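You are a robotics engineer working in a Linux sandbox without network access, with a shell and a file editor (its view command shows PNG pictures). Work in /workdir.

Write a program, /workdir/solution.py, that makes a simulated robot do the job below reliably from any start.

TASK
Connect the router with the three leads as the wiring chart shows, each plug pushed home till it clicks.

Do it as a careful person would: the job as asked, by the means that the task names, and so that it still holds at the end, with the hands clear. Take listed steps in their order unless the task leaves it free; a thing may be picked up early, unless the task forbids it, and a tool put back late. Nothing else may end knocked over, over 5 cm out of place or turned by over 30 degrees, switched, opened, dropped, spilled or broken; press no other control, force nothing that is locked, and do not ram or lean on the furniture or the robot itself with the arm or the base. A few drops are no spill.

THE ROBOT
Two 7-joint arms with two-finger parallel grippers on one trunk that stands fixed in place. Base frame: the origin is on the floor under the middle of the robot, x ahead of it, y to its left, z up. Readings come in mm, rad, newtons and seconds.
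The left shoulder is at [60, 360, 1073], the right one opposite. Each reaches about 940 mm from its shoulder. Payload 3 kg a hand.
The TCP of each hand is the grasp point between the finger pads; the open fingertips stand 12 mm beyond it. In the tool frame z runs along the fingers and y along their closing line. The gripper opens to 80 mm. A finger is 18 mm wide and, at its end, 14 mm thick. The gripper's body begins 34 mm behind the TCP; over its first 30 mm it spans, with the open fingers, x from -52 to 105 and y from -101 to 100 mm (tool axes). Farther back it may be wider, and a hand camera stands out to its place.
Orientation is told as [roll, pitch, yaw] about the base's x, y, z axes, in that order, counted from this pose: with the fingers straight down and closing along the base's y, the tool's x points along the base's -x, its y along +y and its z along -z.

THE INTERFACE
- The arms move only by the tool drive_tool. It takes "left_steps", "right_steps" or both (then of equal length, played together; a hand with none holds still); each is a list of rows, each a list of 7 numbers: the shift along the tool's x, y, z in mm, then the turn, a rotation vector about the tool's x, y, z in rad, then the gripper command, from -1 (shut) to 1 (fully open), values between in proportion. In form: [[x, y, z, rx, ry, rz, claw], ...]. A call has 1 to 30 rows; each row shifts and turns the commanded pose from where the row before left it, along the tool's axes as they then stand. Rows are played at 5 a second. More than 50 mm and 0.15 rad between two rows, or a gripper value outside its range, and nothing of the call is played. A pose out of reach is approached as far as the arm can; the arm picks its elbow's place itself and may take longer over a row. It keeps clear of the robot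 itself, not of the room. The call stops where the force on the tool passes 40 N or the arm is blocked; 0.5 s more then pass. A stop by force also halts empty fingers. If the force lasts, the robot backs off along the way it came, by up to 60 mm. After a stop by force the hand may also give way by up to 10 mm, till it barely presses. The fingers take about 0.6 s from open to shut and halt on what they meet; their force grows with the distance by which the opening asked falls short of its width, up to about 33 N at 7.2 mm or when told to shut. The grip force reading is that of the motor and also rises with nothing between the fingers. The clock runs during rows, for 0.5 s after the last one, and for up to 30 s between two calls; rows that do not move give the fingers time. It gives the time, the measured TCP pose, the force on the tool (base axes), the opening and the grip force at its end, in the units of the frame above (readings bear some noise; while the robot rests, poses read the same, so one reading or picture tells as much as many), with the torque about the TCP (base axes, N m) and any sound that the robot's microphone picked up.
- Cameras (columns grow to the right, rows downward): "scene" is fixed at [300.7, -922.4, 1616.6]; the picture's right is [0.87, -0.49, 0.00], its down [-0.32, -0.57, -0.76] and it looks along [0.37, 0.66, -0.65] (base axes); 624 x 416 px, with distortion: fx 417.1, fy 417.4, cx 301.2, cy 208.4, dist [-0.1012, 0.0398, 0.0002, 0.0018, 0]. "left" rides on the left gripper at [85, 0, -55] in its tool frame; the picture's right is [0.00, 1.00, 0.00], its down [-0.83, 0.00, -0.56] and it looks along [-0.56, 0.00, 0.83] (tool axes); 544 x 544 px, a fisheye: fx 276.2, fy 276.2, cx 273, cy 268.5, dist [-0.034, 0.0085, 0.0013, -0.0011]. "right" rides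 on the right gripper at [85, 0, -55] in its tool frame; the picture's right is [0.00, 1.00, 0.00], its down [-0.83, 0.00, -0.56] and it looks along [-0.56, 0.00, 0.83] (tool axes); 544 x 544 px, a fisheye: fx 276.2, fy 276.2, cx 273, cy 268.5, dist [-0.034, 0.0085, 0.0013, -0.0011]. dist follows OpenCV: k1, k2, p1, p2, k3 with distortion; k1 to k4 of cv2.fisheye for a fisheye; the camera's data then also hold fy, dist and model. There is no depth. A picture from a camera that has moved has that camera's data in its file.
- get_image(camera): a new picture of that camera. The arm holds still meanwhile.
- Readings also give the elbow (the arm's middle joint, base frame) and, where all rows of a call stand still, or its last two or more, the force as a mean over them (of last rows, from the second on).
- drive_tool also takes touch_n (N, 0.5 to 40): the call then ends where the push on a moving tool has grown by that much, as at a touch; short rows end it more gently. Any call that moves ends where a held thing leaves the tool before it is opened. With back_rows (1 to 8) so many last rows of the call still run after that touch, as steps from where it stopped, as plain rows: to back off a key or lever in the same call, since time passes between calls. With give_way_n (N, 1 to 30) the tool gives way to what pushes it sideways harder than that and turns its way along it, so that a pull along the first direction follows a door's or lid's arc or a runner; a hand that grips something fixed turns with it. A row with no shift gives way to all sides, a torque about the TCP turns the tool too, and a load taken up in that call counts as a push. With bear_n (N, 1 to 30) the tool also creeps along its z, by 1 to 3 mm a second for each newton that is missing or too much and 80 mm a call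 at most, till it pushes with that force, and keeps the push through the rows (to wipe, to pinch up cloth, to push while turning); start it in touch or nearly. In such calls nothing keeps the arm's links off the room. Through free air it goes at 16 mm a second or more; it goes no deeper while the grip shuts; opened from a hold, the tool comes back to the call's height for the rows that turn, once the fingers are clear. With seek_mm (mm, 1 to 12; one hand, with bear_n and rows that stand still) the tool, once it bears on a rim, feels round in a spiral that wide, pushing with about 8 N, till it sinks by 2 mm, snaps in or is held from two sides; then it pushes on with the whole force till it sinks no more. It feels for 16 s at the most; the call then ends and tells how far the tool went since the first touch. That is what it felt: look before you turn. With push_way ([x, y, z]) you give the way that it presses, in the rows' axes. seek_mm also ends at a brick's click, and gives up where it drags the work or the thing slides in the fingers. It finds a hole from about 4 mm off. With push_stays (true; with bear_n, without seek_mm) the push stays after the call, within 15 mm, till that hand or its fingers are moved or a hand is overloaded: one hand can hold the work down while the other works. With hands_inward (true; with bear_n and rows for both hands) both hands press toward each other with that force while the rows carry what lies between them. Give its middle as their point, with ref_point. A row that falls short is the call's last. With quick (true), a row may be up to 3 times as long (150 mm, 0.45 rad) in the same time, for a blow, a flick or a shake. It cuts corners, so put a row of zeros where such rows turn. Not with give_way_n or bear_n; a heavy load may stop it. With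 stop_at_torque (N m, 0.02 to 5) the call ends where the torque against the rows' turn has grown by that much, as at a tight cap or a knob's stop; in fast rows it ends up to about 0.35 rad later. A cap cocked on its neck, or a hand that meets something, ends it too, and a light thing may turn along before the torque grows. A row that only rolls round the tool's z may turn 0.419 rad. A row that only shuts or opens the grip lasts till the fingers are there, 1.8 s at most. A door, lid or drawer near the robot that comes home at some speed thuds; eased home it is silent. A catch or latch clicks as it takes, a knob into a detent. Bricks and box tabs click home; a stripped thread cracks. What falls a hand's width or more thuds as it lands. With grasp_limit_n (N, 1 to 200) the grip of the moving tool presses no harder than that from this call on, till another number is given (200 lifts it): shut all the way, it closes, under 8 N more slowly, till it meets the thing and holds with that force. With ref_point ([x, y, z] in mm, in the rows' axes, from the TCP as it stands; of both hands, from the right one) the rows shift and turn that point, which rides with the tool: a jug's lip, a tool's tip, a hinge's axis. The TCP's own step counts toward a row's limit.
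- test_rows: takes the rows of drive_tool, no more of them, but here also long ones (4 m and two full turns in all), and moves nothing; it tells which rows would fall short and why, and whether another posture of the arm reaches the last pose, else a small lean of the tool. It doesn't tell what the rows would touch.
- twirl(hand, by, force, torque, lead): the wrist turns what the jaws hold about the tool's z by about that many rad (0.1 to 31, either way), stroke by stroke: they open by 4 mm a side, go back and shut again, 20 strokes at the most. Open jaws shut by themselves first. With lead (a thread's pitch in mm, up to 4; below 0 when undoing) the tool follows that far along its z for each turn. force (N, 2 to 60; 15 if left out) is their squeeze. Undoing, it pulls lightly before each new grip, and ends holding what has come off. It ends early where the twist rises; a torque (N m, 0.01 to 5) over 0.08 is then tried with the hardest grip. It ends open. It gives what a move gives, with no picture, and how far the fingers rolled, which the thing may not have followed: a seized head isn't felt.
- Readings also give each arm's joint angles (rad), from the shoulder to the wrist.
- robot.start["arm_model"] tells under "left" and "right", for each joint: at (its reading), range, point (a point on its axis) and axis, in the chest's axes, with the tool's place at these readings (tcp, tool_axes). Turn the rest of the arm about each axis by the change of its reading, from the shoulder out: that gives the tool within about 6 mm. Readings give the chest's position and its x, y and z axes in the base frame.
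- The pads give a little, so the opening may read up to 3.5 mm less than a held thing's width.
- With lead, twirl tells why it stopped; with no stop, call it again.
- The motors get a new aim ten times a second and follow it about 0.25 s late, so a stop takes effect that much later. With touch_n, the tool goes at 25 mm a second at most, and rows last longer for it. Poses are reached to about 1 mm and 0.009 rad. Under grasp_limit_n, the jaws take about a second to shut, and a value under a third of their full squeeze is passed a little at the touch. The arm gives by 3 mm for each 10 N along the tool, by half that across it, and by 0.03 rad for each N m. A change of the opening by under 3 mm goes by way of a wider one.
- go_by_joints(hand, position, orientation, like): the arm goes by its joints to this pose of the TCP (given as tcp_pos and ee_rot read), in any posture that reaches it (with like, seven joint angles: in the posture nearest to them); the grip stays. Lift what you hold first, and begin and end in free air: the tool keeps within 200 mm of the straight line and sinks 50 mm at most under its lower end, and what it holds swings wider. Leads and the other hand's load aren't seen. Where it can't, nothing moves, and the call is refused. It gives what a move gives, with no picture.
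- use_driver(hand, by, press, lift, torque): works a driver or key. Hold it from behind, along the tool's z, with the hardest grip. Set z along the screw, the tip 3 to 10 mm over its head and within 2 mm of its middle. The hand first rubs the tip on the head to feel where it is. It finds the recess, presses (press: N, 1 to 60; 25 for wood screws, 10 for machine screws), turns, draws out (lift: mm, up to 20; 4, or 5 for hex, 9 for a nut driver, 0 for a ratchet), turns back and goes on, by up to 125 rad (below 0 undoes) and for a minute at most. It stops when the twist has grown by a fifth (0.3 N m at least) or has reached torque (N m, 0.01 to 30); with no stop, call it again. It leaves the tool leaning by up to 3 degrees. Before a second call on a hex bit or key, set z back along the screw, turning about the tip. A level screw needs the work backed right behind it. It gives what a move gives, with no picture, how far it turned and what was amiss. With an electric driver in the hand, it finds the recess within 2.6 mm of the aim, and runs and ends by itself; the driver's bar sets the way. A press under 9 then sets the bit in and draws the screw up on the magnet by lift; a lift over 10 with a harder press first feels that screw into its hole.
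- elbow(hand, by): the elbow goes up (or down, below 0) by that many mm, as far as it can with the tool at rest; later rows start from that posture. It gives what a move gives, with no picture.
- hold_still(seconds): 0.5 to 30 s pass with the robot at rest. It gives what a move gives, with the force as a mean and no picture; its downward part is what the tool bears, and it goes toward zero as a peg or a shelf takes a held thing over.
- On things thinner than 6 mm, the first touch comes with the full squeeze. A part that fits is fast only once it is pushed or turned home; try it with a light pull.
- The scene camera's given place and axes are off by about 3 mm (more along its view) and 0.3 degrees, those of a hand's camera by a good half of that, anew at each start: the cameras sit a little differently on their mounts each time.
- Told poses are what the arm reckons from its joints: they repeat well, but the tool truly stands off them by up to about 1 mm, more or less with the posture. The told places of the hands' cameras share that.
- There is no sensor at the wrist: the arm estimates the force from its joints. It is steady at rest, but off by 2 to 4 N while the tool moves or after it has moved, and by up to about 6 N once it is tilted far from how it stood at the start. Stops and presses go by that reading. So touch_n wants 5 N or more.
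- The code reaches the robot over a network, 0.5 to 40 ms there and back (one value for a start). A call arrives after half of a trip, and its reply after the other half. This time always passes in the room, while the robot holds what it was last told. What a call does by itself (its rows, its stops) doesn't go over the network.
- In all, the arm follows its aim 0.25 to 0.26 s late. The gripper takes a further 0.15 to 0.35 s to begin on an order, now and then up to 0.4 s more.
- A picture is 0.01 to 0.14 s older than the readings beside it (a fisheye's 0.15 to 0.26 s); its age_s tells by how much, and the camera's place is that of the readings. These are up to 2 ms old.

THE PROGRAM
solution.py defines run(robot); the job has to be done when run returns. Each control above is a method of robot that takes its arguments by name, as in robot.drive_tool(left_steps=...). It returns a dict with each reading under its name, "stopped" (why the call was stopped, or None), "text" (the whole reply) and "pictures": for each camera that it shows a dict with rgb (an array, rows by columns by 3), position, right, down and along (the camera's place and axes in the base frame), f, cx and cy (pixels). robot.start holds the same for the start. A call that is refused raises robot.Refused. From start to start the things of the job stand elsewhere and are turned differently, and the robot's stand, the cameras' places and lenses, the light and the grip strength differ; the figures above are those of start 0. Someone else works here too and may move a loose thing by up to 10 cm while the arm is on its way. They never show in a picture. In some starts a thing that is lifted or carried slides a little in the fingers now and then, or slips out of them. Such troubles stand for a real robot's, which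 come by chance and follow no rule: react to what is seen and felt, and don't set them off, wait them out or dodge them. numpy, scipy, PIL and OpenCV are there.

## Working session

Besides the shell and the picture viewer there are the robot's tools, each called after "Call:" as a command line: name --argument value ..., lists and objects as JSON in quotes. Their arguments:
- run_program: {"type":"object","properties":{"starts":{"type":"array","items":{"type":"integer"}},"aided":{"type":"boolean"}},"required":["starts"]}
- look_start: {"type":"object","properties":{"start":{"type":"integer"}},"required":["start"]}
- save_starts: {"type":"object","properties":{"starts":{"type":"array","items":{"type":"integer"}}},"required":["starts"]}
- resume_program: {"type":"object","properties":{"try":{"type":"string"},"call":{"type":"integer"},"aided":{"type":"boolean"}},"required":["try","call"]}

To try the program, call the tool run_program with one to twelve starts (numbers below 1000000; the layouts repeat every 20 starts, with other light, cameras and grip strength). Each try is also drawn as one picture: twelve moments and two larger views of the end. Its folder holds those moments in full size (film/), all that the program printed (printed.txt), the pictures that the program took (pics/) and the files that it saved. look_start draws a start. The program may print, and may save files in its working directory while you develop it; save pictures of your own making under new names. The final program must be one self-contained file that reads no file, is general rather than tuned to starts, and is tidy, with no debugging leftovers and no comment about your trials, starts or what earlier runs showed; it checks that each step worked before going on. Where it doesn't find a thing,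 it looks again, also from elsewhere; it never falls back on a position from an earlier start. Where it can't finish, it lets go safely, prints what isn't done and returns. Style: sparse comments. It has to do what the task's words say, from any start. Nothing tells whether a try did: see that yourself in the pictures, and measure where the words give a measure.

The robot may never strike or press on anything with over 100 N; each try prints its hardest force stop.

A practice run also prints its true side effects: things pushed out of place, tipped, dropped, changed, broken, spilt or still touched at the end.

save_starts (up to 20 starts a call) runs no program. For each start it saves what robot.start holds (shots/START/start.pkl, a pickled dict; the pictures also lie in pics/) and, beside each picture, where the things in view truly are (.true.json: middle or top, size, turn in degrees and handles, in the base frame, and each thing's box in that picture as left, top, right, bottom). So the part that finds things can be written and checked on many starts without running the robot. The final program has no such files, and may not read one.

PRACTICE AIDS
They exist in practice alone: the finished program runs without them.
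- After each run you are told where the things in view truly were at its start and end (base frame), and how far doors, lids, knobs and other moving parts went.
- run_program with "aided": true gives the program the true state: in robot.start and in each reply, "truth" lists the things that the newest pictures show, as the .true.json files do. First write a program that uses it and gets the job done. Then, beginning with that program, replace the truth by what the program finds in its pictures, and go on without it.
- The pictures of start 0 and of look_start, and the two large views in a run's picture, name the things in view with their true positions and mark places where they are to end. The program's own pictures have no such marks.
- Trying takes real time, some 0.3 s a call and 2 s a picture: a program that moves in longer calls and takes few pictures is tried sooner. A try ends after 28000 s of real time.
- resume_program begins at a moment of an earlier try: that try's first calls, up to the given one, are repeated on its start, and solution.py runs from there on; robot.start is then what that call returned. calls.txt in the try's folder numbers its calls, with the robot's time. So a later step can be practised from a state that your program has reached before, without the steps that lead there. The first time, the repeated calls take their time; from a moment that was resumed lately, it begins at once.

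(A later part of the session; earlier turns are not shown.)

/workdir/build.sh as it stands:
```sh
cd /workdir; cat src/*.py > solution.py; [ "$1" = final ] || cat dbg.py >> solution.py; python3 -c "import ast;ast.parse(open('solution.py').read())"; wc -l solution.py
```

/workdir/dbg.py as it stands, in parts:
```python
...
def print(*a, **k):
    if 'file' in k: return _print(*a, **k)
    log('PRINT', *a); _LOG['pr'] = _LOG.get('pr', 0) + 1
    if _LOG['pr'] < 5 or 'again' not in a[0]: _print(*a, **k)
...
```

View /workdir/runs/020_start103/film.png

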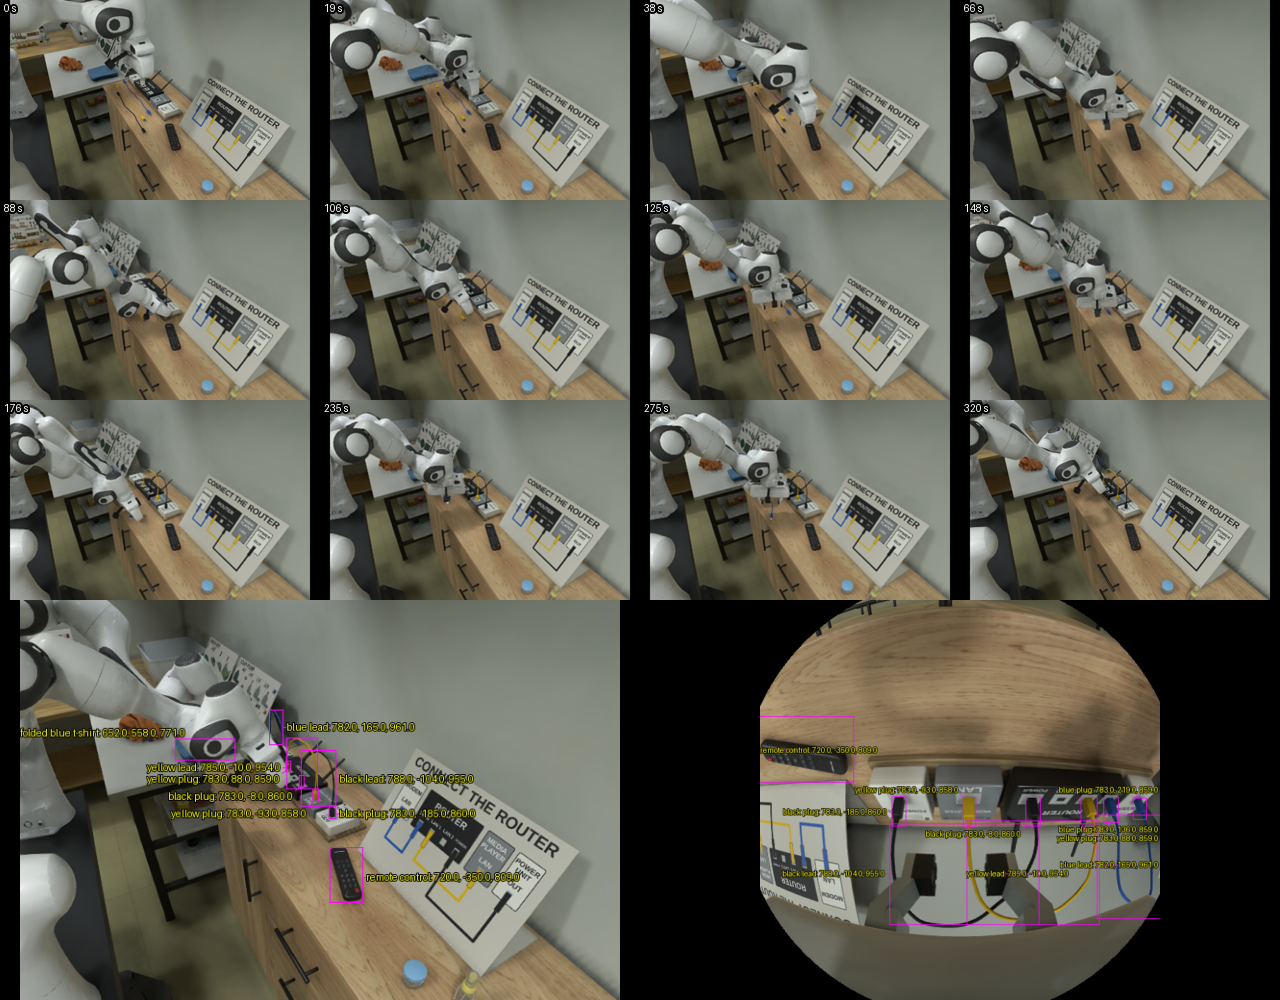

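Call:
run_program --starts '[110,111,112,113,114,115,116,117,118,119]'

```text
start 110: the program ran to its end; ended at 208 s after 168 calls; force stops 0; side effects: none; picture: runs/021_start110/film.png
truly, at the start (base frame, mm): blue lead middle [716.0, 19.0, 803.0]; blue plug middle [721.0, 211.0, 806.0], turned -1.0 degrees; blue plug middle [711.0, -174.0, 806.0], turned 179.0 degrees; yellow lead middle [678.0, -15.0, 803.0]; yellow plug middle [674.0, 178.0, 806.0], turned 1.0 degrees; yellow plug middle [680.0, -207.0, 806.0], turned -179.0 degrees; black lead middle [601.0, -107.0, 803.0]; black plug middle [595.0, 83.0, 806.0], turned 2.0 degrees; black plug middle [606.0, -298.0, 806.0], turned -178.0 degrees; remote control middle [720.0, -350.0, 809.0], turned 160.0 degrees
truly, at the end (base frame, mm): blue lead middle [786.0, 169.0, 962.0]; blue plug middle [783.0, 219.0, 858.0], turned 89.0 degrees; blue plug middle [783.0, 137.0, 858.0], turned 90.0 degrees; yellow lead middle [787.0, -10.0, 954.0]; yellow plug middle [783.0, 88.0, 858.0], turned 90.0 degrees; yellow plug middle [784.0, -93.0, 859.0], turned 89.0 degrees; black lead middle [789.0, -104.0, 955.0]; black plug middle [783.0, -8.0, 860.0], turned 91.0 degrees; black plug middle [783.0, -185.0, 860.0], turned 90.0 degrees; remote control middle [720.0, -350.0, 809.0], turned 160.0 degrees; folded blue t-shirt middle [652.0, 559.0, 771.0], turned -89.0 degrees
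truly, parts that move: top sideboard drawer slides from 0 (shut) to 308 (open) mm: 0 at the start, 0 to 0 on the way, 0 at the end; left sideboard door turns from 0 (shut) to 108 (open) degrees: 0 at the start, 0 to 0 on the way, 0 at the end; middle sideboard drawer slides from 0 (shut) to 308 (open) mm: 0 at the start, 0 to 0 on the way, 0 at the end; yellow spray button slides from 0 (shut) to 5 (open) mm: -0 at the start, -0 to -0 on the way, -0 at the end

start 111: the program ran to its end; ended at 236 s after 178 calls; force stops 0; side effects: none; picture: runs/021_start111/film.png
truly, at the start (base frame, mm): blue lead middle [660.0, 62.0, 803.0]; blue plug middle [594.0, 242.0, 806.0], turned 19.0 degrees; blue plug middle [698.0, -123.0, 806.0], turned -179.0 degrees; yellow lead middle [645.0, 69.0, 805.0]; yellow plug middle [674.0, 258.0, 806.0], turned -13.0 degrees; yellow plug middle [647.0, -123.0, 806.0], turned -171.0 degrees; black lead middle [608.0, -27.0, 803.0]; black plug middle [601.0, 164.0, 806.0], turned 2.0 degrees; black plug middle [614.0, -217.0, 806.0], turned -178.0 degrees; remote control middle [720.0, -350.0, 809.0], turned 160.0 degrees
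truly, at the end (base frame, mm): blue lead middle [785.0, 170.0, 962.0]; blue plug middle [783.0, 219.0, 858.0], turned 90.0 degrees; blue plug middle [783.0, 136.0, 859.0], turned 90.0 degrees; yellow lead middle [783.0, -10.0, 954.0]; yellow plug middle [783.0, 88.0, 859.0], turned 89.0 degrees; yellow plug middle [783.0, -93.0, 859.0], turned 91.0 degrees; black lead middle [786.0, -104.0, 955.0]; black plug middle [783.0, -8.0, 860.0], turned 90.0 degrees; black plug middle [783.0, -185.0, 860.0], turned 90.0 degrees; remote control middle [720.0, -350.0, 809.0], turned 160.0 degrees; folded blue t-shirt middle [652.0, 559.0, 771.0], turned -89.0 degrees
truly, parts that move: top sideboard drawer slides from 0 (shut) to 308 (open) mm: 0 at the start, 0 to 0 on the way, 0 at the end; yellow spray button slides from 0 (shut) to 5 (open) mm: -0 at the start, -0 to -0 on the way, -0 at the end; left sideboard door turns from 0 (shut) to 108 (open) degrees: 0 at the start, 0 to 0 on the way, 0 at the end

start 112: the program ran to its end; ended at 235 s after 181 calls; force stops 0; side effects: none; picture: runs/021_start112/film.png
truly, at the start (base frame, mm): blue lead middle [717.0, 11.0, 803.0]; blue plug middle [717.0, 204.0, 806.0], turned 0.0 degrees; blue plug middle [718.0, -181.0, 806.0], turned -180.0 degrees; yellow lead middle [656.0, -15.0, 803.0]; yellow plug middle [671.0, 177.0, 806.0], turned -5.0 degrees; yellow plug middle [640.0, -207.0, 806.0], turned 175.0 degrees; black lead middle [611.0, -115.0, 803.0]; black plug middle [594.0, 75.0, 806.0], turned 5.0 degrees; black plug middle [627.0, -305.0, 806.0], turned -175.0 degrees; remote control middle [720.0, -400.0, 809.0], turned 160.0 degrees
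truly, at the end (base frame, mm): blue lead middle [790.0, 119.0, 962.0]; blue plug middle [783.0, 169.0, 858.0], turned 90.0 degrees; blue plug middle [784.0, 86.0, 859.0], turned 90.0 degrees; yellow lead middle [785.0, -60.0, 954.0]; yellow plug middle [783.0, 38.0, 858.0], turned 90.0 degrees; yellow plug middle [783.0, -143.0, 858.0], turned 91.0 degrees; black lead middle [787.0, -154.0, 955.0]; black plug middle [783.0, -58.0, 860.0], turned 90.0 degrees; black plug middle [783.0, -235.0, 860.0], turned 91.0 degrees; remote control middle [720.0, -400.0, 809.0], turned 160.0 degrees; folded blue t-shirt middle [652.0, 508.0, 771.0], turned -89.0 degrees; folded blue t-shirt middle [655.0, 512.0, 750.0], turned -91.0 degrees
truly, parts that move: top sideboard drawer slides from 0 (shut) to 308 (open) mm: 0 at the start, 0 to 0 on the way, 0 at the end; left sideboard door turns from 0 (shut) to 108 (open) degrees: 0 at the start, 0 to 0 on the way, 0 at the end; yellow spray button slides from 0 (shut) to 5 (open) mm: -0 at the start, -0 to -0 on the way, -0 at the end

start 113: the program ran to its end; ended at 216 s after 170 calls; force stops 1, the hardest at 40 N; side effects: none; picture: runs/021_start113/film.png
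truly, at the start (base frame, mm): blue lead middle [717.0, 37.0, 803.0]; blue plug middle [715.0, 230.0, 806.0], turned 0.0 degrees; blue plug middle [718.0, -155.0, 806.0], turned -180.0 degrees; yellow lead middle [635.0, 29.0, 803.0]; yellow plug middle [620.0, 221.0, 806.0], turned 4.0 degrees; yellow plug middle [650.0, -163.0, 806.0], turned -176.0 degrees; black lead middle [596.0, -42.0, 803.0]; black plug middle [593.0, 149.0, 806.0], turned 1.0 degrees; black plug middle [600.0, -232.0, 806.0], turned -179.0 degrees; remote control middle [720.0, -350.0, 809.0], turned 160.0 degrees
truly, at the end (base frame, mm): blue lead middle [786.0, 170.0, 962.0]; blue plug middle [783.0, 219.0, 858.0], turned 89.0 degrees; blue plug middle [783.0, 136.0, 859.0], turned 90.0 degrees; yellow lead middle [785.0, -9.0, 954.0]; yellow plug middle [783.0, 88.0, 858.0], turned 91.0 degrees; yellow plug middle [783.0, -93.0, 858.0], turned 90.0 degrees; black lead middle [787.0, -104.0, 955.0]; black plug middle [783.0, -8.0, 860.0], turned 90.0 degrees; black plug middle [783.0, -185.0, 860.0], turned 90.0 degrees; remote control middle [720.0, -350.0, 809.0], turned 160.0 degrees; folded blue t-shirt middle [652.0, 559.0, 771.0], turned -89.0 degrees
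truly, parts that move: top sideboard drawer slides from 0 (shut) to 308 (open) mm: 0 at the start, 0 to 0 on the way, 0 at the end; left sideboard door turns from 0 (shut) to 108 (open) degrees: 0 at the start, 0 to 0 on the way, 0 at the end

start 114: the program ran to its end; ended at 210 s after 168 calls; force stops 0; side effects: none; picture: runs/021_start114/film.png
truly, at the start (base frame, mm): blue lead middle [715.0, 60.0, 803.0]; blue plug middle [714.0, 252.0, 806.0], turned 0.0 degrees; blue plug middle [716.0, -133.0, 806.0], turned -180.0 degrees; yellow lead middle [654.0, 34.0, 803.0]; yellow plug middle [653.0, 227.0, 806.0], turned 0.0 degrees; yellow plug middle [654.0, -158.0, 806.0], turned -180.0 degrees; black lead middle [604.0, 7.0, 803.0]; black plug middle [611.0, 197.0, 806.0], turned -2.0 degrees; black plug middle [597.0, -184.0, 806.0], turned 178.0 degrees; remote control middle [720.0, -350.0, 809.0], turned 160.0 degrees
truly, at the end (base frame, mm): blue lead middle [786.0, 170.0, 962.0]; blue plug middle [783.0, 220.0, 859.0], turned 90.0 degrees; blue plug middle [783.0, 136.0, 858.0], turned 90.0 degrees; yellow lead middle [787.0, -10.0, 954.0]; yellow plug middle [783.0, 88.0, 859.0], turned 90.0 degrees; yellow plug middle [783.0, -93.0, 859.0], turned 90.0 degrees; black lead middle [789.0, -104.0, 955.0]; black plug middle [783.0, -8.0, 860.0], turned 91.0 degrees; black plug middle [783.0, -185.0, 860.0], turned 90.0 degrees; remote control middle [720.0, -350.0, 809.0], turned 160.0 degrees; folded blue t-shirt middle [652.0, 559.0, 771.0], turned -89.0 degrees; folded blue t-shirt middle [655.0, 563.0, 750.0], turned -91.0 degrees
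truly, parts that move: top sideboard drawer slides from 0 (shut) to 308 (open) mm: 0 at the start, 0 to 0 on the way, 0 at the end; left sideboard door turns from 0 (shut) to 108 (open) degrees: 0 at the start, 0 to 0 on the way, 0 at the end

start 115: the program ran to its end; ended at 231 s after 181 calls; force stops 0; side effects: none; picture: runs/021_start115/film.png
truly, at the start (base frame, mm): blue lead middle [711.0, 109.0, 803.0]; blue plug middle [704.0, 301.0, 806.0], turned 2.0 degrees; blue plug middle [719.0, -83.0, 806.0], turned -178.0 degrees; yellow lead middle [634.0, 91.0, 803.0]; yellow plug middle [618.0, 283.0, 806.0], turned 5.0 degrees; yellow plug middle [650.0, -100.0, 806.0], turned -175.0 degrees; black lead middle [617.0, -23.0, 803.0]; black plug middle [607.0, 167.0, 806.0], turned 3.0 degrees; black plug middle [626.0, -214.0, 806.0], turned -177.0 degrees; remote control middle [720.0, -300.0, 809.0], turned 160.0 degrees
truly, at the end (base frame, mm): blue lead middle [785.0, 219.0, 962.0]; blue plug middle [783.0, 269.0, 859.0], turned 91.0 degrees; blue plug middle [783.0, 186.0, 858.0], turned 90.0 degrees; yellow lead middle [784.0, 40.0, 954.0]; yellow plug middle [783.0, 138.0, 859.0], turned 90.0 degrees; yellow plug middle [783.0, -43.0, 859.0], turned 91.0 degrees; black lead middle [787.0, -54.0, 955.0]; black plug middle [783.0, 42.0, 860.0], turned 89.0 degrees; black plug middle [783.0, -135.0, 860.0], turned 90.0 degrees; remote control middle [720.0, -300.0, 809.0], turned 160.0 degrees; folded blue t-shirt middle [652.0, 609.0, 771.0], turned -89.0 degrees; folded blue t-shirt middle [655.0, 613.0, 750.0], turned -91.0 degrees
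truly, parts that move: top sideboard drawer slides from 0 (shut) to 308 (open) mm: 0 at the start, 0 to 0 on the way, 0 at the end; yellow spray button slides from 0 (shut) to 5 (open) mm: -0 at the start, -0 to -0 on the way, -0 at the end; left sideboard door turns from 0 (shut) to 108 (open) degrees: 0 at the start, 0 to 0 on the way, 0 at the end

start 116: the program ran to its end; ended at 219 s after 170 calls; force stops 0; side effects: none; picture: runs/021_start116/film.png
truly, at the start (base frame, mm): blue lead middle [700.0, 64.0, 803.0]; blue plug middle [684.0, 256.0, 806.0], turned 5.0 degrees; blue plug middle [716.0, -128.0, 806.0], turned -175.0 degrees; yellow lead middle [643.0, 39.0, 803.0]; yellow plug middle [640.0, 232.0, 806.0], turned 1.0 degrees; yellow plug middle [645.0, -153.0, 806.0], turned -179.0 degrees; black lead middle [601.0, -91.0, 803.0]; black plug middle [609.0, 100.0, 806.0], turned -3.0 degrees; black plug middle [592.0, -281.0, 806.0], turned 177.0 degrees; remote control middle [720.0, -350.0, 809.0], turned 160.0 degrees
truly, at the end (base frame, mm): blue lead middle [785.0, 169.0, 962.0]; blue plug middle [783.0, 219.0, 859.0], turned 90.0 degrees; blue plug middle [783.0, 136.0, 859.0], turned 90.0 degrees; yellow lead middle [785.0, -10.0, 954.0]; yellow plug middle [783.0, 88.0, 859.0], turned 89.0 degrees; yellow plug middle [783.0, -93.0, 858.0], turned 89.0 degrees; black lead middle [788.0, -104.0, 955.0]; black plug middle [783.0, -8.0, 860.0], turned 90.0 degrees; black plug middle [783.0, -185.0, 860.0], turned 90.0 degrees; remote control middle [720.0, -350.0, 809.0], turned 160.0 degrees; folded blue t-shirt middle [652.0, 559.0, 771.0], turned -89.0 degrees; folded blue t-shirt middle [655.0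, 563.0, 750.0], turned -91.0 degrees
truly, parts that move: top sideboard drawer slides from 0 (shut) to 308 (open) mm: 0 at the start, 0 to 0 on the way, 0 at the end; yellow spray button slides from 0 (shut) to 5 (open) mm: -0 at the start, -0 to -0 on the way, -0 at the end; left sideboard door turns from 0 (shut) to 108 (open) degrees: 0 at the start, 0 to 0 on the way, 0 at the end

start 117: the program ran to its end; ended at 224 s after 172 calls; force stops 0; side effects: none; picture: runs/021_start117/film.png
truly, at the start (base frame, mm): blue lead middle [702.0, 163.0, 803.0]; blue plug middle [721.0, 355.0, 806.0], turned -5.0 degrees; blue plug middle [684.0, -28.0, 806.0], turned 175.0 degrees; yellow lead middle [608.0, 146.0, 803.0]; yellow plug middle [596.0, 337.0, 806.0], turned 7.0 degrees; yellow plug middle [578.0, -40.0, 806.0], turned 160.0 degrees; black lead middle [646.0, 79.0, 803.0]; black plug middle [642.0, 269.0, 806.0], turned 1.0 degrees; black plug middle [648.0, -112.0, 806.0], turned 179.0 degrees; remote control middle [720.0, -250.0, 809.0], turned 160.0 degrees; wiring chart middle [878.0, -442.0, 933.0], turned -90.0 degrees
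truly, at the end (base frame, mm): blue lead middle [774.0, 269.0, 961.0]; blue plug middle [783.0, 319.0, 859.0], turned 90.0 degrees; blue plug middle [782.0, 236.0, 859.0], turned -90.0 degrees; yellow lead middle [787.0, 90.0, 954.0]; yellow plug middle [783.0, 188.0, 859.0], turned 90.0 degrees; yellow plug middle [783.0, 7.0, 859.0], turned 90.0 degrees; black lead middle [785.0, -3.0, 955.0]; black plug middle [783.0, 92.0, 860.0], turned 90.0 degrees; black plug middle [783.0, -85.0, 860.0], turned 89.0 degrees; remote control middle [720.0, -250.0, 809.0], turned 160.0 degrees; folded blue t-shirt middle [652.0, 659.0, 771.0], turned -89.0 degrees
truly, parts that move: top sideboard drawer slides from 0 (shut) to 308 (open) mm: 0 at the start, 0 to 0 on the way, 0 at the end; left sideboard door turns from 0 (shut) to 108 (open) degrees: 0 at the start, 0 to 0 on the way, 0 at the end; yellow spray button slides from 0 (shut) to 5 (open) mm: -0 at the start, -0 to -0 on the way, -0 at the end

start 118: the program ran to its end; ended at 227 s after 180 calls; force stops 0; side effects: none; picture: runs/021_start118/film.png
truly, at the start (base frame, mm): blue lead middle [706.0, 68.0, 803.0]; blue plug middle [708.0, 260.0, 806.0], turned -1.0 degrees; blue plug middle [704.0, -125.0, 806.0], turned 179.0 degrees; yellow lead middle [665.0, 67.0, 803.0]; yellow plug middle [669.0, 260.0, 806.0], turned -1.0 degrees; yellow plug middle [661.0, -125.0, 806.0], turned 179.0 degrees; black lead middle [600.0, -52.0, 803.0]; black plug middle [602.0, 139.0, 806.0], turned -1.0 degrees; black plug middle [598.0, -243.0, 806.0], turned 179.0 degrees; remote control middle [720.0, -300.0, 809.0], turned 160.0 degrees; wiring chart middle [880.0, -459.0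, 933.0], turned -89.0 degrees
truly, at the end (base frame, mm): blue lead middle [786.0, 219.0, 962.0]; blue plug middle [782.0, 269.0, 859.0], turned 90.0 degrees; blue plug middle [783.0, 187.0, 859.0], turned 89.0 degrees; yellow lead middle [784.0, 40.0, 954.0]; yellow plug middle [783.0, 138.0, 859.0], turned 89.0 degrees; yellow plug middle [783.0, -43.0, 859.0], turned 90.0 degrees; black lead middle [787.0, -54.0, 955.0]; black plug middle [783.0, 42.0, 860.0], turned 90.0 degrees; black plug middle [783.0, -135.0, 860.0], turned 90.0 degrees; remote control middle [720.0, -300.0, 809.0], turned 160.0 degrees; folded blue t-shirt middle [652.0, 609.0, 771.0], turned -89.0 degrees
truly, parts that move: top sideboard drawer slides from 0 (shut) to 308 (open) mm: 0 at the start, 0 to 0 on the way, 0 at the end; left sideboard door turns from 0 (shut) to 108 (open) degrees: 0 at the start, 0 to 0 on the way, 0 at the end; yellow spray button slides from 0 (shut) to 5 (open) mm: -0 at the start, -0 to -0 on the way, -0 at the end
Trying again: the left hand met something 3 mm short

start 119: the program ran to its end; ended at 224 s after 179 calls; force stops 0; side effects: none; picture: runs/021_start119/film.png
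truly, at the start (base frame, mm): blue lead middle [713.0, 32.0, 803.0]; blue plug middle [710.0, 224.0, 806.0], turned 1.0 degrees; blue plug middle [716.0, -161.0, 806.0], turned -179.0 degrees; yellow lead middle [652.0, 30.0, 803.0]; yellow plug middle [654.0, 223.0, 806.0], turned -1.0 degrees; yellow plug middle [650.0, -162.0, 806.0], turned 179.0 degrees; black lead middle [618.0, 15.0, 803.0]; black plug middle [624.0, 206.0, 806.0], turned -2.0 degrees; black plug middle [613.0, -175.0, 806.0], turned 178.0 degrees; remote control middle [720.0, -350.0, 809.0], turned 160.0 degrees
truly, at the end (base frame, mm): blue lead middle [786.0, 169.0, 962.0]; blue plug middle [783.0, 219.0, 858.0], turned 90.0 degrees; blue plug middle [783.0, 136.0, 859.0], turned 90.0 degrees; yellow lead middle [785.0, -10.0, 954.0]; yellow plug middle [783.0, 88.0, 858.0], turned 89.0 degrees; yellow plug middle [783.0, -93.0, 858.0], turned 91.0 degrees; black lead middle [788.0, -104.0, 955.0]; black plug middle [783.0, -8.0, 860.0], turned 91.0 degrees; black plug middle [783.0, -185.0, 860.0], turned 91.0 degrees; remote control middle [720.0, -350.0, 809.0], turned 160.0 degrees; folded blue t-shirt middle [652.0, 558.0, 771.0], turned -89.0 degrees
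truly, parts that move: top sideboard drawer slides from 0 (shut) to 308 (open) mm: 0 at the start, 0 to 0 on the way, 0 at the end; yellow spray button slides from 0 (shut) to 5 (open) mm: -0 at the start, -0 to -0 on the way, -0 at the end; left sideboard door turns from 0 (shut) to 108 (open) degrees: 0 at the start, 0 to 0 on the way, 0 at the end
```

```bash
cd /workdir && cmp solution.py v/final_a.py && echo same; ls runs/021_start113; head -c 1500 runs/021_start113/calls.txt; echo; echo ----; grep -n -i "stop\|force" runs/021_start113/calls.txt | cut -c1-300 | head; echo ---; for d in runs/02[01]_*; do echo "$d: $(tr '\n' '|' < $d/printed.txt | cut -c1-200) thuds: $(grep -c -i thud $d/calls.txt)"; done
```

```text
same
calls.txt
film
film.png
pics
printed.txt
solution.py
1 5.4 s drive_tool
2 6.4 s hold_still
3 6.4 s get_image
4 6.5 s get_image
5 9.2 s drive_tool
6 10.3 s hold_still
7 10.3 s get_image
8 10.3 s get_image
9 11.9 s drive_tool
10 12.9 s hold_still
11 13.0 s get_image
12 13.0 s get_image
13 14.9 s drive_tool
14 16.0 s hold_still
15 16.0 s get_image
16 16.1 s get_image
17 16.4 s test_rows
18 16.5 s test_rows
19 16.5 s test_rows
20 16.5 s test_rows
21 16.6 s test_rows
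22 16.6 s test_rows
23 18.1 s drive_tool
24 19.1 s hold_still
25 19.1 s get_image
26 19.3 s get_image
27 24.1 s drive_tool
28 25.2 s hold_still
29 25.2 s get_image
30 27.7 s drive_tool
31 29.0 s drive_tool
32 30.0 s drive_tool
33 30.9 s drive_tool
34 32.4 s drive_tool
35 33.9 s drive_tool
36 35.2 s drive_tool
37 36.0 s drive_tool
38 36.9 s drive_tool
39 39.9 s drive_tool
40 40.9 s hold_still
41 40.9 s get_image
42 41.1 s get_image
43 46.1 s drive_tool
44 47.1 s hold_still
45 47.2 s get_image
46 48.1 s drive_tool
47 49.3 s drive_tool
48 50.6 s drive_tool
49 51.4 s drive_tool
50 52.9 s drive_tool
51 54.6 s drive_tool
52 55.6 s hold_still
53 55.7 s get_image
54 56.5 s drive_tool
55 57.8 s drive_tool
56 59.1 s drive_tool
57 59.9 s drive_tool
58 61.6 s drive_tool
59 64.7 s drive_tool
60 65.8 s drive_tool
61 66.8 s hold_still
62 66.8 s get_image
63 68.2 s drive_tool
64 71.7 s drive_tool
65 73.0 s drive_tool
66 74.0 s drive_tool
67 75.9 s drive_tool
68 78.5 s drive_tool
69 79.5 s drive_tool
70 80.6 s hold_still
71 80.6 s get_image
72 81.9 s drive_tool
73 85.7 s drive_tool
74 8
----
---
runs/020_start100:  thuds: 0
runs/020_start101:  thuds: 0
runs/020_start102: Trying again: the plug slipped out of the right hand|Trying again: the plug slipped out of the right hand| thuds: 0
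runs/020_start103: Trying again: the blue plug did not click into modem LAN| thuds: 0
runs/020_start104:  thuds: 0
runs/020_start105:  thuds: 0
runs/020_start106:  thuds: 0
runs/020_start107:  thuds: 0
runs/020_start108:  thuds: 0
runs/020_start109:  thuds: 0
runs/021_start110:  thuds: 0
runs/021_start111:  thuds: 0
runs/021_start112:  thuds: 0
runs/021_start113:  thuds: 0
runs/021_start114:  thuds: 0
runs/021_start115:  thuds: 0
runs/021_start116:  thuds: 0
runs/021_start117:  thuds: 0
runs/021_start118: Trying again: the left hand met something 3 mm short| thuds: 0
runs/021_start119:  thuds: 0
```

View /workdir/runs/021_start113/film.png

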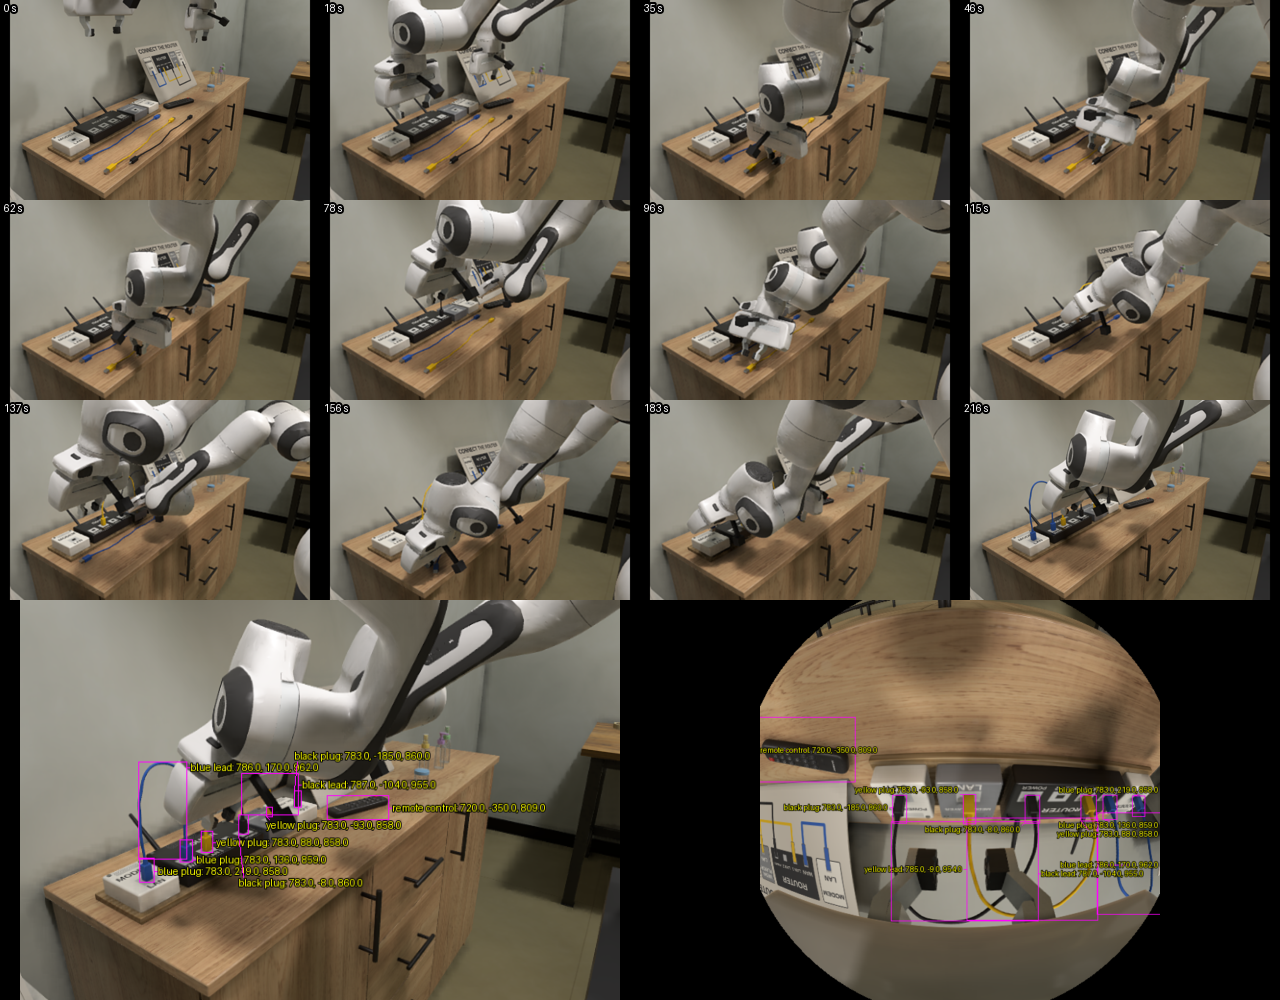

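```bash
cd /workdir && sh build.sh
```

```text
1022 solution.py
```

Call:
run_program --starts '[113,103,118,102]' --aided true

```text
start 113: the program ran to its end; ended at 228 s after 170 calls; force stops 0; side effects: none; picture: runs/022_start113/film.png
truly, at the start (base frame, mm): blue lead middle [717.0, 37.0, 803.0]; blue plug middle [715.0, 230.0, 806.0], turned 0.0 degrees; blue plug middle [718.0, -155.0, 806.0], turned -180.0 degrees; yellow lead middle [635.0, 29.0, 803.0]; yellow plug middle [620.0, 221.0, 806.0], turned 4.0 degrees; yellow plug middle [650.0, -163.0, 806.0], turned -176.0 degrees; black lead middle [596.0, -42.0, 803.0]; black plug middle [593.0, 149.0, 806.0], turned 1.0 degrees; black plug middle [600.0, -232.0, 806.0], turned -179.0 degrees; remote control middle [720.0, -350.0, 809.0], turned 160.0 degrees
truly, at the end (base frame, mm): blue lead middle [787.0, 169.0, 962.0]; blue plug middle [783.0, 219.0, 858.0], turned 89.0 degrees; blue plug middle [783.0, 136.0, 858.0], turned 90.0 degrees; yellow lead middle [785.0, -9.0, 954.0]; yellow plug middle [783.0, 88.0, 858.0], turned 90.0 degrees; yellow plug middle [783.0, -93.0, 859.0], turned 90.0 degrees; black lead middle [787.0, -104.0, 955.0]; black plug middle [783.0, -8.0, 860.0], turned 90.0 degrees; black plug middle [783.0, -185.0, 860.0], turned 90.0 degrees; remote control middle [720.0, -350.0, 809.0], turned 160.0 degrees; folded blue t-shirt middle [652.0, 559.0, 771.0], turned -89.0 degrees
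truly, parts that move: top sideboard drawer slides from 0 (shut) to 308 (open) mm: 0 at the start, 0 to 0 on the way, 0 at the end; left sideboard door turns from 0 (shut) to 108 (open) degrees: 0 at the start, 0 to 0 on the way, 0 at the end

start 103: the program ran to its end; ended at 297 s after 237 calls; force stops 0; side effects: none; picture: runs/022_start103/film.png
truly, at the start (base frame, mm): blue lead middle [712.0, 65.0, 803.0]; blue plug middle [717.0, 257.0, 806.0], turned -2.0 degrees; blue plug middle [706.0, -128.0, 806.0], turned 178.0 degrees; yellow lead middle [651.0, 34.0, 803.0]; yellow plug middle [647.0, 227.0, 806.0], turned 1.0 degrees; yellow plug middle [655.0, -158.0, 806.0], turned -179.0 degrees; black lead middle [619.0, -56.0, 803.0]; black plug middle [624.0, 135.0, 806.0], turned -1.0 degrees; black plug middle [615.0, -247.0, 806.0], turned 179.0 degrees; remote control middle [720.0, -350.0, 809.0], turned 160.0 degrees
truly, at the end (base frame, mm): blue lead middle [785.0, 169.0, 962.0]; blue plug middle [783.0, 219.0, 859.0], turned 90.0 degrees; blue plug middle [783.0, 136.0, 858.0], turned 90.0 degrees; yellow lead middle [784.0, -12.0, 954.0]; yellow plug middle [783.0, 88.0, 859.0], turned 89.0 degrees; yellow plug middle [783.0, -93.0, 859.0], turned 91.0 degrees; black lead middle [787.0, -104.0, 955.0]; black plug middle [783.0, -8.0, 860.0], turned 90.0 degrees; black plug middle [783.0, -185.0, 860.0], turned 90.0 degrees; remote control middle [720.0, -350.0, 809.0], turned 160.0 degrees; folded blue t-shirt middle [652.0, 558.0, 771.0], turned -89.0 degrees
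truly, parts that move: top sideboard drawer slides from 0 (shut) to 308 (open) mm: 0 at the start, 0 to 0 on the way, 0 at the end; yellow spray button slides from 0 (shut) to 5 (open) mm: -0 at the start, -0 to -0 on the way, -0 at the end; left sideboard door turns from 0 (shut) to 108 (open) degrees: 0 at the start, 0 to 0 on the way, 0 at the end
Trying again: the plug slipped out of the right hand
Trying again: the plug slipped out of the left hand

start 118: the program ran to its end; ended at 213 s after 168 calls; force stops 0; side effects: none; picture: runs/022_start118/film.png
truly, at the start (base frame, mm): blue lead middle [706.0, 68.0, 803.0]; blue plug middle [708.0, 260.0, 806.0], turned -1.0 degrees; blue plug middle [704.0, -125.0, 806.0], turned 179.0 degrees; yellow lead middle [665.0, 67.0, 803.0]; yellow plug middle [669.0, 260.0, 806.0], turned -1.0 degrees; yellow plug middle [661.0, -125.0, 806.0], turned 179.0 degrees; black lead middle [600.0, -52.0, 803.0]; black plug middle [602.0, 139.0, 806.0], turned -1.0 degrees; black plug middle [598.0, -243.0, 806.0], turned 179.0 degrees; remote control middle [720.0, -300.0, 809.0], turned 160.0 degrees; wiring chart middle [880.0, -459.0, 933.0], turned -89.0 degrees
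truly, at the end (base frame, mm): blue lead middle [785.0, 219.0, 962.0]; blue plug middle [783.0, 269.0, 859.0], turned 90.0 degrees; blue plug middle [783.0, 186.0, 859.0], turned 90.0 degrees; yellow lead middle [784.0, 40.0, 954.0]; yellow plug middle [783.0, 138.0, 859.0], turned 90.0 degrees; yellow plug middle [783.0, -43.0, 858.0], turned 91.0 degrees; black lead middle [787.0, -54.0, 955.0]; black plug middle [783.0, 42.0, 860.0], turned 89.0 degrees; black plug middle [783.0, -135.0, 860.0], turned 88.0 degrees; remote control middle [720.0, -300.0, 809.0], turned 160.0 degrees; folded blue t-shirt middle [652.0, 609.0, 771.0], turned -89.0 degrees
truly, parts that move: top sideboard drawer slides from 0 (shut) to 308 (open) mm: 0 at the start, 0 to 0 on the way, 0 at the end; left sideboard door turns from 0 (shut) to 108 (open) degrees: 0 at the start, 0 to 0 on the way, 0 at the end; yellow spray button slides from 0 (shut) to 5 (open) mm: -0 at the start, -0 to -0 on the way, -0 at the end

start 102: the program ran to its end; ended at 297 s after 229 calls; force stops 0; side effects: none; picture: runs/022_start102/film.png
truly, at the start (base frame, mm): blue lead middle [708.0, -26.0, 803.0]; blue plug middle [719.0, 166.0, 806.0], turned -3.0 degrees; blue plug middle [697.0, -218.0, 806.0], turned 177.0 degrees; yellow lead middle [646.0, -1.0, 803.0]; yellow plug middle [633.0, 191.0, 806.0], turned 4.0 degrees; yellow plug middle [659.0, -193.0, 806.0], turned -176.0 degrees; black lead middle [605.0, -146.0, 803.0]; black plug middle [606.0, 45.0, 806.0], turned 0.0 degrees; black plug middle [604.0, -337.0, 806.0], turned 180.0 degrees; remote control middle [720.0, -400.0, 809.0], turned 160.0 degrees
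truly, at the end (base frame, mm): blue lead middle [788.0, 119.0, 962.0]; blue plug middle [783.0, 169.0, 858.0], turned 90.0 degrees; blue plug middle [783.0, 86.0, 858.0], turned 90.0 degrees; yellow lead middle [784.0, -60.0, 954.0]; yellow plug middle [783.0, 38.0, 859.0], turned 90.0 degrees; yellow plug middle [783.0, -143.0, 858.0], turned 91.0 degrees; black lead middle [787.0, -154.0, 955.0]; black plug middle [783.0, -58.0, 860.0], turned 90.0 degrees; black plug middle [783.0, -235.0, 860.0], turned 91.0 degrees; remote control middle [720.0, -400.0, 809.0], turned 160.0 degrees; folded blue t-shirt middle [652.0, 508.0, 771.0], turned -89.0 degrees
truly, parts that move: top sideboard drawer slides from 0 (shut) to 308 (open) mm: 0 at the start, 0 to 0 on the way, 0 at the end; left sideboard door turns from 0 (shut) to 108 (open) degrees: 0 at the start, 0 to 0 on the way, 0 at the end; yellow spray button slides from 0 (shut) to 5 (open) mm: -0 at the start, -0 to -0 on the way, -0 at the end
Trying again: the right hand met something 3 mm short
Trying again: the plug slipped out of the left hand
```

```bash
cd /workdir && sh build.sh final && cmp solution.py v/final_a.py && echo restored; for d in runs/022_*; do echo "== $d"; grep -n "STOP\|PRINT\|thud" $d/log.txt | grep -v "sank\|snap" | cut -c1-260 | head -30; done
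```

```text
989 solution.py
restored
== runs/022_start102
69: 68  81.6 p17 PRINT Trying again: the right hand met something 3 mm short
97: 95 115.7 p23 PRINT Trying again: the plug slipped out of the left hand
== runs/022_start103
35: 35  32.9 p11    .drive {'touch_n': 10} l [606.4, 132.6, 821.2] w11.9 F[-0.3, -0.4, 1.1] STOP stopped in row 1 (left hand): the force on the tool changed by as much as was asked; the commanded pose now lies on the row's line, as far along as the tool got 
114:113 130.4 p25 PRINT Trying again: the plug slipped out of the right hand
194:192 234.9 p39 PRINT Trying again: the plug slipped out of the left hand
== runs/022_start113
== runs/022_start118
```

```bash
cd /workdir && cmp solution.py v/final_a.py && echo final-in-place && python3 - <<'E'
def rd(p):
    r=[l.split() for l in open(p) if l[0].isdigit()]
    t=[float(x[1]) for x in r]
    return [(int(x[0]),x[3],round(b-a,1)) for x,a,b in zip(r,[0]+t,t)]
a,b=rd('runs/021_start113/calls.txt'),rd('runs/022_start113/calls.txt')
L={int(l[:3]):l.rstrip() for l in open('runs/022_start113/log.txt') if '.drive' in l}
print(len(a),len(b),all(x[1]==y[1] for x,y in zip(a,b)))
for x,y in zip(a,b):
    l=L.get(x[0],'')
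    if 'bear_n' in l or 'touch_n' in l or abs(x[2]-y[2])>1.0 and x[1]=='drive_tool': print(x,y[2],l[16:170])
E
```

```text
final-in-place
170 170 True
(1, 'drive_tool', 5.4) 6.8 .drive  l [724.9, 233.2, 925.2] w80.1 F[0.3, 0.6, 0.9] r [725.4, -165.6, 925.2] w80.1 F[-2.0, -0.7, 1.1]
(30, 'drive_tool', 2.5) 2.5  .drive {'touch_n': 10} l [593.1, 149.9, 820.3] w23.3 F[0.0, -0.5, 1.0]
(35, 'drive_tool', 1.5) 1.0  .drive {'touch_n': 10} l [583.4, 149.4, 821.7] w11.7 F[0.2, -0.5, 0.1]
(47, 'drive_tool', 1.2) 1.2  .drive {'touch_n': 10} l [583.7, 144.8, 818.0] w23.5 F[0.4, -2.3, 2.0]
(55, 'drive_tool', 1.3) 1.2  .drive {'touch_n': 10} r [601.1, -233.6, 818.3] w23.5 F[0.2, -0.8, 1.0]
(64, 'drive_tool', 3.5) 3.8  .drive {'bear_n': 20, 'seek_mm': 6} l [772.8, -7.9, 864.0] w12.2 F[1.5, 0.2, 0.6] STOP stopped in row 3 (left hand): it sank and bears again, or is held 
(73, 'drive_tool', 3.8) 3.8  .drive {'bear_n': 20, 'seek_mm': 6} r [771.3, -185.6, 863.0] w12.2 F[-1.3, -1.6, 1.0] STOP stopped in row 3 (right hand): it sank and bears again, or is 
(85, 'drive_tool', 1.3) 1.3  .drive {'touch_n': 10} l [620.8, 214.8, 817.5] w24.7 F[-1.5, 0.9, 3.5]
(93, 'drive_tool', 1.3) 2.0  .drive {'touch_n': 10} r [649.0, -161.0, 817.5] w25.0 F[-1.6, -0.3, 1.4]
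(102, 'drive_tool', 4.6) 7.3  .drive {'bear_n': 20, 'seek_mm': 6} l [772.5, 88.4, 864.6] w14.3 F[1.8, -0.5, 0.5] STOP stopped in row 3 (left hand): it sank and bears again, or is held
(111, 'drive_tool', 4.4) 4.5  .drive {'bear_n': 20, 'seek_mm': 6} r [771.3, -93.4, 864.4] w14.3 F[-1.6, -0.6, 1.6] STOP stopped in row 3 (right hand): it sank and bears again, or is h
(122, 'drive_tool', 2.6) 2.5  .drive {'touch_n': 10} l [730.1, 214.7, 818.4] w0.0 F[0.4, 0.7, 1.5]
(125, 'drive_tool', 2.8) 2.6  .drive {'touch_n': 10} r [732.8, -139.7, 820.9] w0.0 F[-0.9, -0.8, 0.6]
(137, 'drive_tool', 1.3) 1.3  .drive {'touch_n': 10} l [609.7, 203.7, 817.8] w24.8 F[0.0, 0.8, 0.8]
(145, 'drive_tool', 1.3) 1.3  .drive {'touch_n': 10} r [609.5, -134.1, 816.8] w25.0 F[-0.1, -0.3, 0.9]
(154, 'drive_tool', 7.0) 3.7  .drive {'bear_n': 20, 'seek_mm': 6} l [773.2, 219.5, 865.0] w14.3 F[-0.8, 0.4, 2.7] STOP stopped in row 3 (left hand): it sank and bears again, or is hel
(163, 'drive_tool', 4.6) 4.0  .drive {'bear_n': 20, 'seek_mm': 6} r [773.7, 136.0, 864.2] w14.3 F[-5.5, -3.7, 2.3] STOP stopped in row 3 (right hand): it sank and bears again, or is h
(164, 'drive_tool', 1.3) 2.5  .drive  r [774.2, 135.1, 864.4] w26.2 F[-1.0, -1.2, 0.2]
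```

```bash
cd /workdir && printf 'def run(robot):\n    print("stopped:", robot.start.get("stopped"), "| heard:", robot.start.get("heard"), "|", robot.start["left_tcp_pos"], robot.start["left_ft_force"])\n' > solution.py
```

```text
(no output)
```

Call:
resume_program --try "runs/021_start113" --call 35

```text
start 113: the program ran to its end; ended at 34 s after 0 calls; force stops 0; side effects: black lead a is still touched; picture: runs/023_start113/film.png
truly, at the start (base frame, mm): blue lead middle [717.0, 37.0, 803.0]; blue plug middle [715.0, 230.0, 806.0], turned 0.0 degrees; blue plug middle [718.0, -155.0, 806.0], turned -180.0 degrees; yellow lead middle [635.0, 29.0, 803.0]; yellow plug middle [620.0, 221.0, 806.0], turned 4.0 degrees; yellow plug middle [650.0, -163.0, 806.0], turned -176.0 degrees; black lead middle [596.0, -42.0, 803.0]; black plug middle [593.0, 149.0, 806.0], turned 1.0 degrees; black plug middle [600.0, -232.0, 806.0], turned -179.0 degrees; remote control middle [720.0, -350.0, 809.0], turned 160.0 degrees
truly, at the end (base frame, mm): blue lead middle [717.0, 37.0, 803.0]; blue plug middle [715.0, 230.0, 806.0], turned 0.0 degrees; blue plug middle [718.0, -155.0, 806.0], turned -180.0 degrees; yellow lead middle [635.0, 29.0, 803.0]; yellow plug middle [620.0, 221.0, 806.0], turned 4.0 degrees; yellow plug middle [650.0, -163.0, 806.0], turned -176.0 degrees; black lead middle [591.0, -42.0, 803.0]; black plug middle [583.0, 148.0, 807.0], turned 0.0 degrees; black plug middle [601.0, -233.0, 806.0], turned -178.0 degrees; remote control middle [720.0, -350.0, 809.0], turned 160.0 degrees; blue pot lid middle [680.0, -650.0, 831.0], turned 90.0 degrees; wiring chart middle [884.0, -505.0, 933.0], turned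 -90.0 degrees; blue-lidded travel pot middle [680.0, -650.0, 817.0], turned 90.0 degrees; yellow spray button middle [710.0, -740.0, 911.0], slid to -0.0 (shut 0.0, open 5.0); clear spray cover middle [710.0, -740.0, 907.0], turned 160.0 degrees; yellow spray top middle [710.0, -740.0, 853.0], turned 160.0 degrees
truly, parts that move: top sideboard drawer slides from 0 (shut) to 308 (open) mm: 0 at the start, 0 to 0 on the way, 0 at the end; yellow spray button slides from 0 (shut) to 5 (open) mm: -0 at the start, -0 to -0 on the way, -0 at the end
stopped: None | heard: None | [583.6, 149.5, 820.2] [0.1, 0.2, 1.0]
```

Call:
resume_program --try "runs/021_start113" --call 154

```text
start 113: the program ran to its end; ended at 193 s after 0 calls; force stops 1, the hardest at 40 N; side effects: blue lead a is still touched; blue lead b is still touched; picture: runs/024_start113/film.png
truly, at the start (base frame, mm): blue lead middle [717.0, 37.0, 803.0]; blue plug middle [715.0, 230.0, 806.0], turned 0.0 degrees; blue plug middle [718.0, -155.0, 806.0], turned -180.0 degrees; yellow lead middle [635.0, 29.0, 803.0]; yellow plug middle [620.0, 221.0, 806.0], turned 4.0 degrees; yellow plug middle [650.0, -163.0, 806.0], turned -176.0 degrees; black lead middle [596.0, -42.0, 803.0]; black plug middle [593.0, 149.0, 806.0], turned 1.0 degrees; black plug middle [600.0, -232.0, 806.0], turned -179.0 degrees; remote control middle [720.0, -350.0, 809.0], turned 160.0 degrees
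truly, at the end (base frame, mm): blue lead middle [717.0, 104.0, 929.0]; blue plug middle [783.0, 219.0, 858.0], turned 89.0 degrees; blue plug middle [622.0, -35.0, 870.0], turned 156.0 degrees; yellow lead middle [785.0, -9.0, 954.0]; yellow plug middle [783.0, 88.0, 858.0], turned 91.0 degrees; yellow plug middle [783.0, -93.0, 858.0], turned 90.0 degrees; black lead middle [787.0, -104.0, 955.0]; black plug middle [783.0, -8.0, 860.0], turned 90.0 degrees; remote control middle [720.0, -350.0, 809.0], turned 160.0 degrees; folded blue t-shirt middle [652.0, 559.0, 771.0], turned -89.0 degrees; folded blue t-shirt middle [655.0, 563.0, 750.0], turned -91.0 degrees; soap pump leaflet middle [878.0, 638.0, 873.0], turned -90.0 degrees; top sideboard drawer middle [712.0, -400.0, 630.0], slid to 0.0 (shut 0.0, open 308.0)
truly, parts that move: yellow spray button slides from 0 (shut) to 5 (open) mm: -0 at the start, -0 to -0 on the way, -0 at the end; top sideboard drawer slides from 0 (shut) to 308 (open) mm: 0 at the start, 0 to 0 on the way, 0 at the end; left sideboard door turns from 0 (shut) to 108 (open) degrees: 0 at the start, 0 to 0 on the way, 0 at the end
stopped: stopped in row 3 (left hand): it sank and bears again, or is held from two sides; the commanded pose is now the measured one | heard: snap | [773.2, 220.0, 864.6] [1.7, -1.9, -0.4]
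```

```bash
cd /workdir && sh build.sh final && cmp solution.py v/final_a.py && echo restored
```

```text
989 solution.py
restored
```

```bash
cd /workdir && printf 'def run(robot):\n    print("stopped:", robot.start.get("stopped"), "| heard:", robot.start.get("heard"), "|", robot.start["left_tcp_pos"], robot.start["left_ft_force"])\n' > solution.py
```

```text
(no output)
```

Call:
resume_program --try "runs/021_start113" --call 153

```text
start 113: the program ran to its end; ended at 186 s after 0 calls; force stops 1, the hardest at 40 N; side effects: blue lead a is still touched; blue lead b is still touched; picture: runs/025_start113/film.png
truly, at the start (base frame, mm): blue lead middle [717.0, 37.0, 803.0]; blue plug middle [715.0, 230.0, 806.0], turned 0.0 degrees; blue plug middle [718.0, -155.0, 806.0], turned -180.0 degrees; yellow lead middle [635.0, 29.0, 803.0]; yellow plug middle [620.0, 221.0, 806.0], turned 4.0 degrees; yellow plug middle [650.0, -163.0, 806.0], turned -176.0 degrees; black lead middle [596.0, -42.0, 803.0]; black plug middle [593.0, 149.0, 806.0], turned 1.0 degrees; black plug middle [600.0, -232.0, 806.0], turned -179.0 degrees; remote control middle [720.0, -350.0, 809.0], turned 160.0 degrees
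truly, at the end (base frame, mm): blue lead middle [719.0, 102.0, 938.0]; blue plug middle [784.0, 219.0, 878.0], turned 90.0 degrees; blue plug middle [622.0, -35.0, 870.0], turned 156.0 degrees; yellow lead middle [785.0, -9.0, 954.0]; yellow plug middle [783.0, 88.0, 858.0], turned 91.0 degrees; yellow plug middle [783.0, -93.0, 858.0], turned 90.0 degrees; black lead middle [787.0, -104.0, 955.0]; black plug middle [783.0, -8.0, 860.0], turned 90.0 degrees; remote control middle [720.0, -350.0, 809.0], turned 160.0 degrees; folded blue t-shirt middle [652.0, 559.0, 771.0], turned -89.0 degrees; folded blue t-shirt middle [655.0, 563.0, 750.0], turned -91.0 degrees; soap pump leaflet middle [878.0, 638.0, 873.0], turned -90.0 degrees; top sideboard drawer middle [712.0, -400.0, 630.0], slid to 0.0 (shut 0.0, open 308.0)
truly, parts that move: yellow spray button slides from 0 (shut) to 5 (open) mm: -0 at the start, -0 to -0 on the way, -0 at the end; top sideboard drawer slides from 0 (shut) to 308 (open) mm: 0 at the start, 0 to 0 on the way, 0 at the end; left sideboard door turns from 0 (shut) to 108 (open) degrees: 0 at the start, 0 to 0 on the way, 0 at the end
stopped: None | heard: None | [774.7, 219.5, 884.4] [2.3, 0.3, -0.8]
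```

```bash
cd /workdir && sh build.sh final && cmp solution.py v/final_a.py && echo restored
```

```text
989 solution.py
restored
```

```bash
cd /workdir && printf 'def run(robot):\n    s = robot.start\n    print("stopped:", s.get("stopped"), "| heard:", s.get("heard"), "|", s["left_tcp_pos"], s["left_ft_force"], s["right_tcp_pos"], s["right_ft_force"])\n' > solution.py
```

```text
(no output)
```

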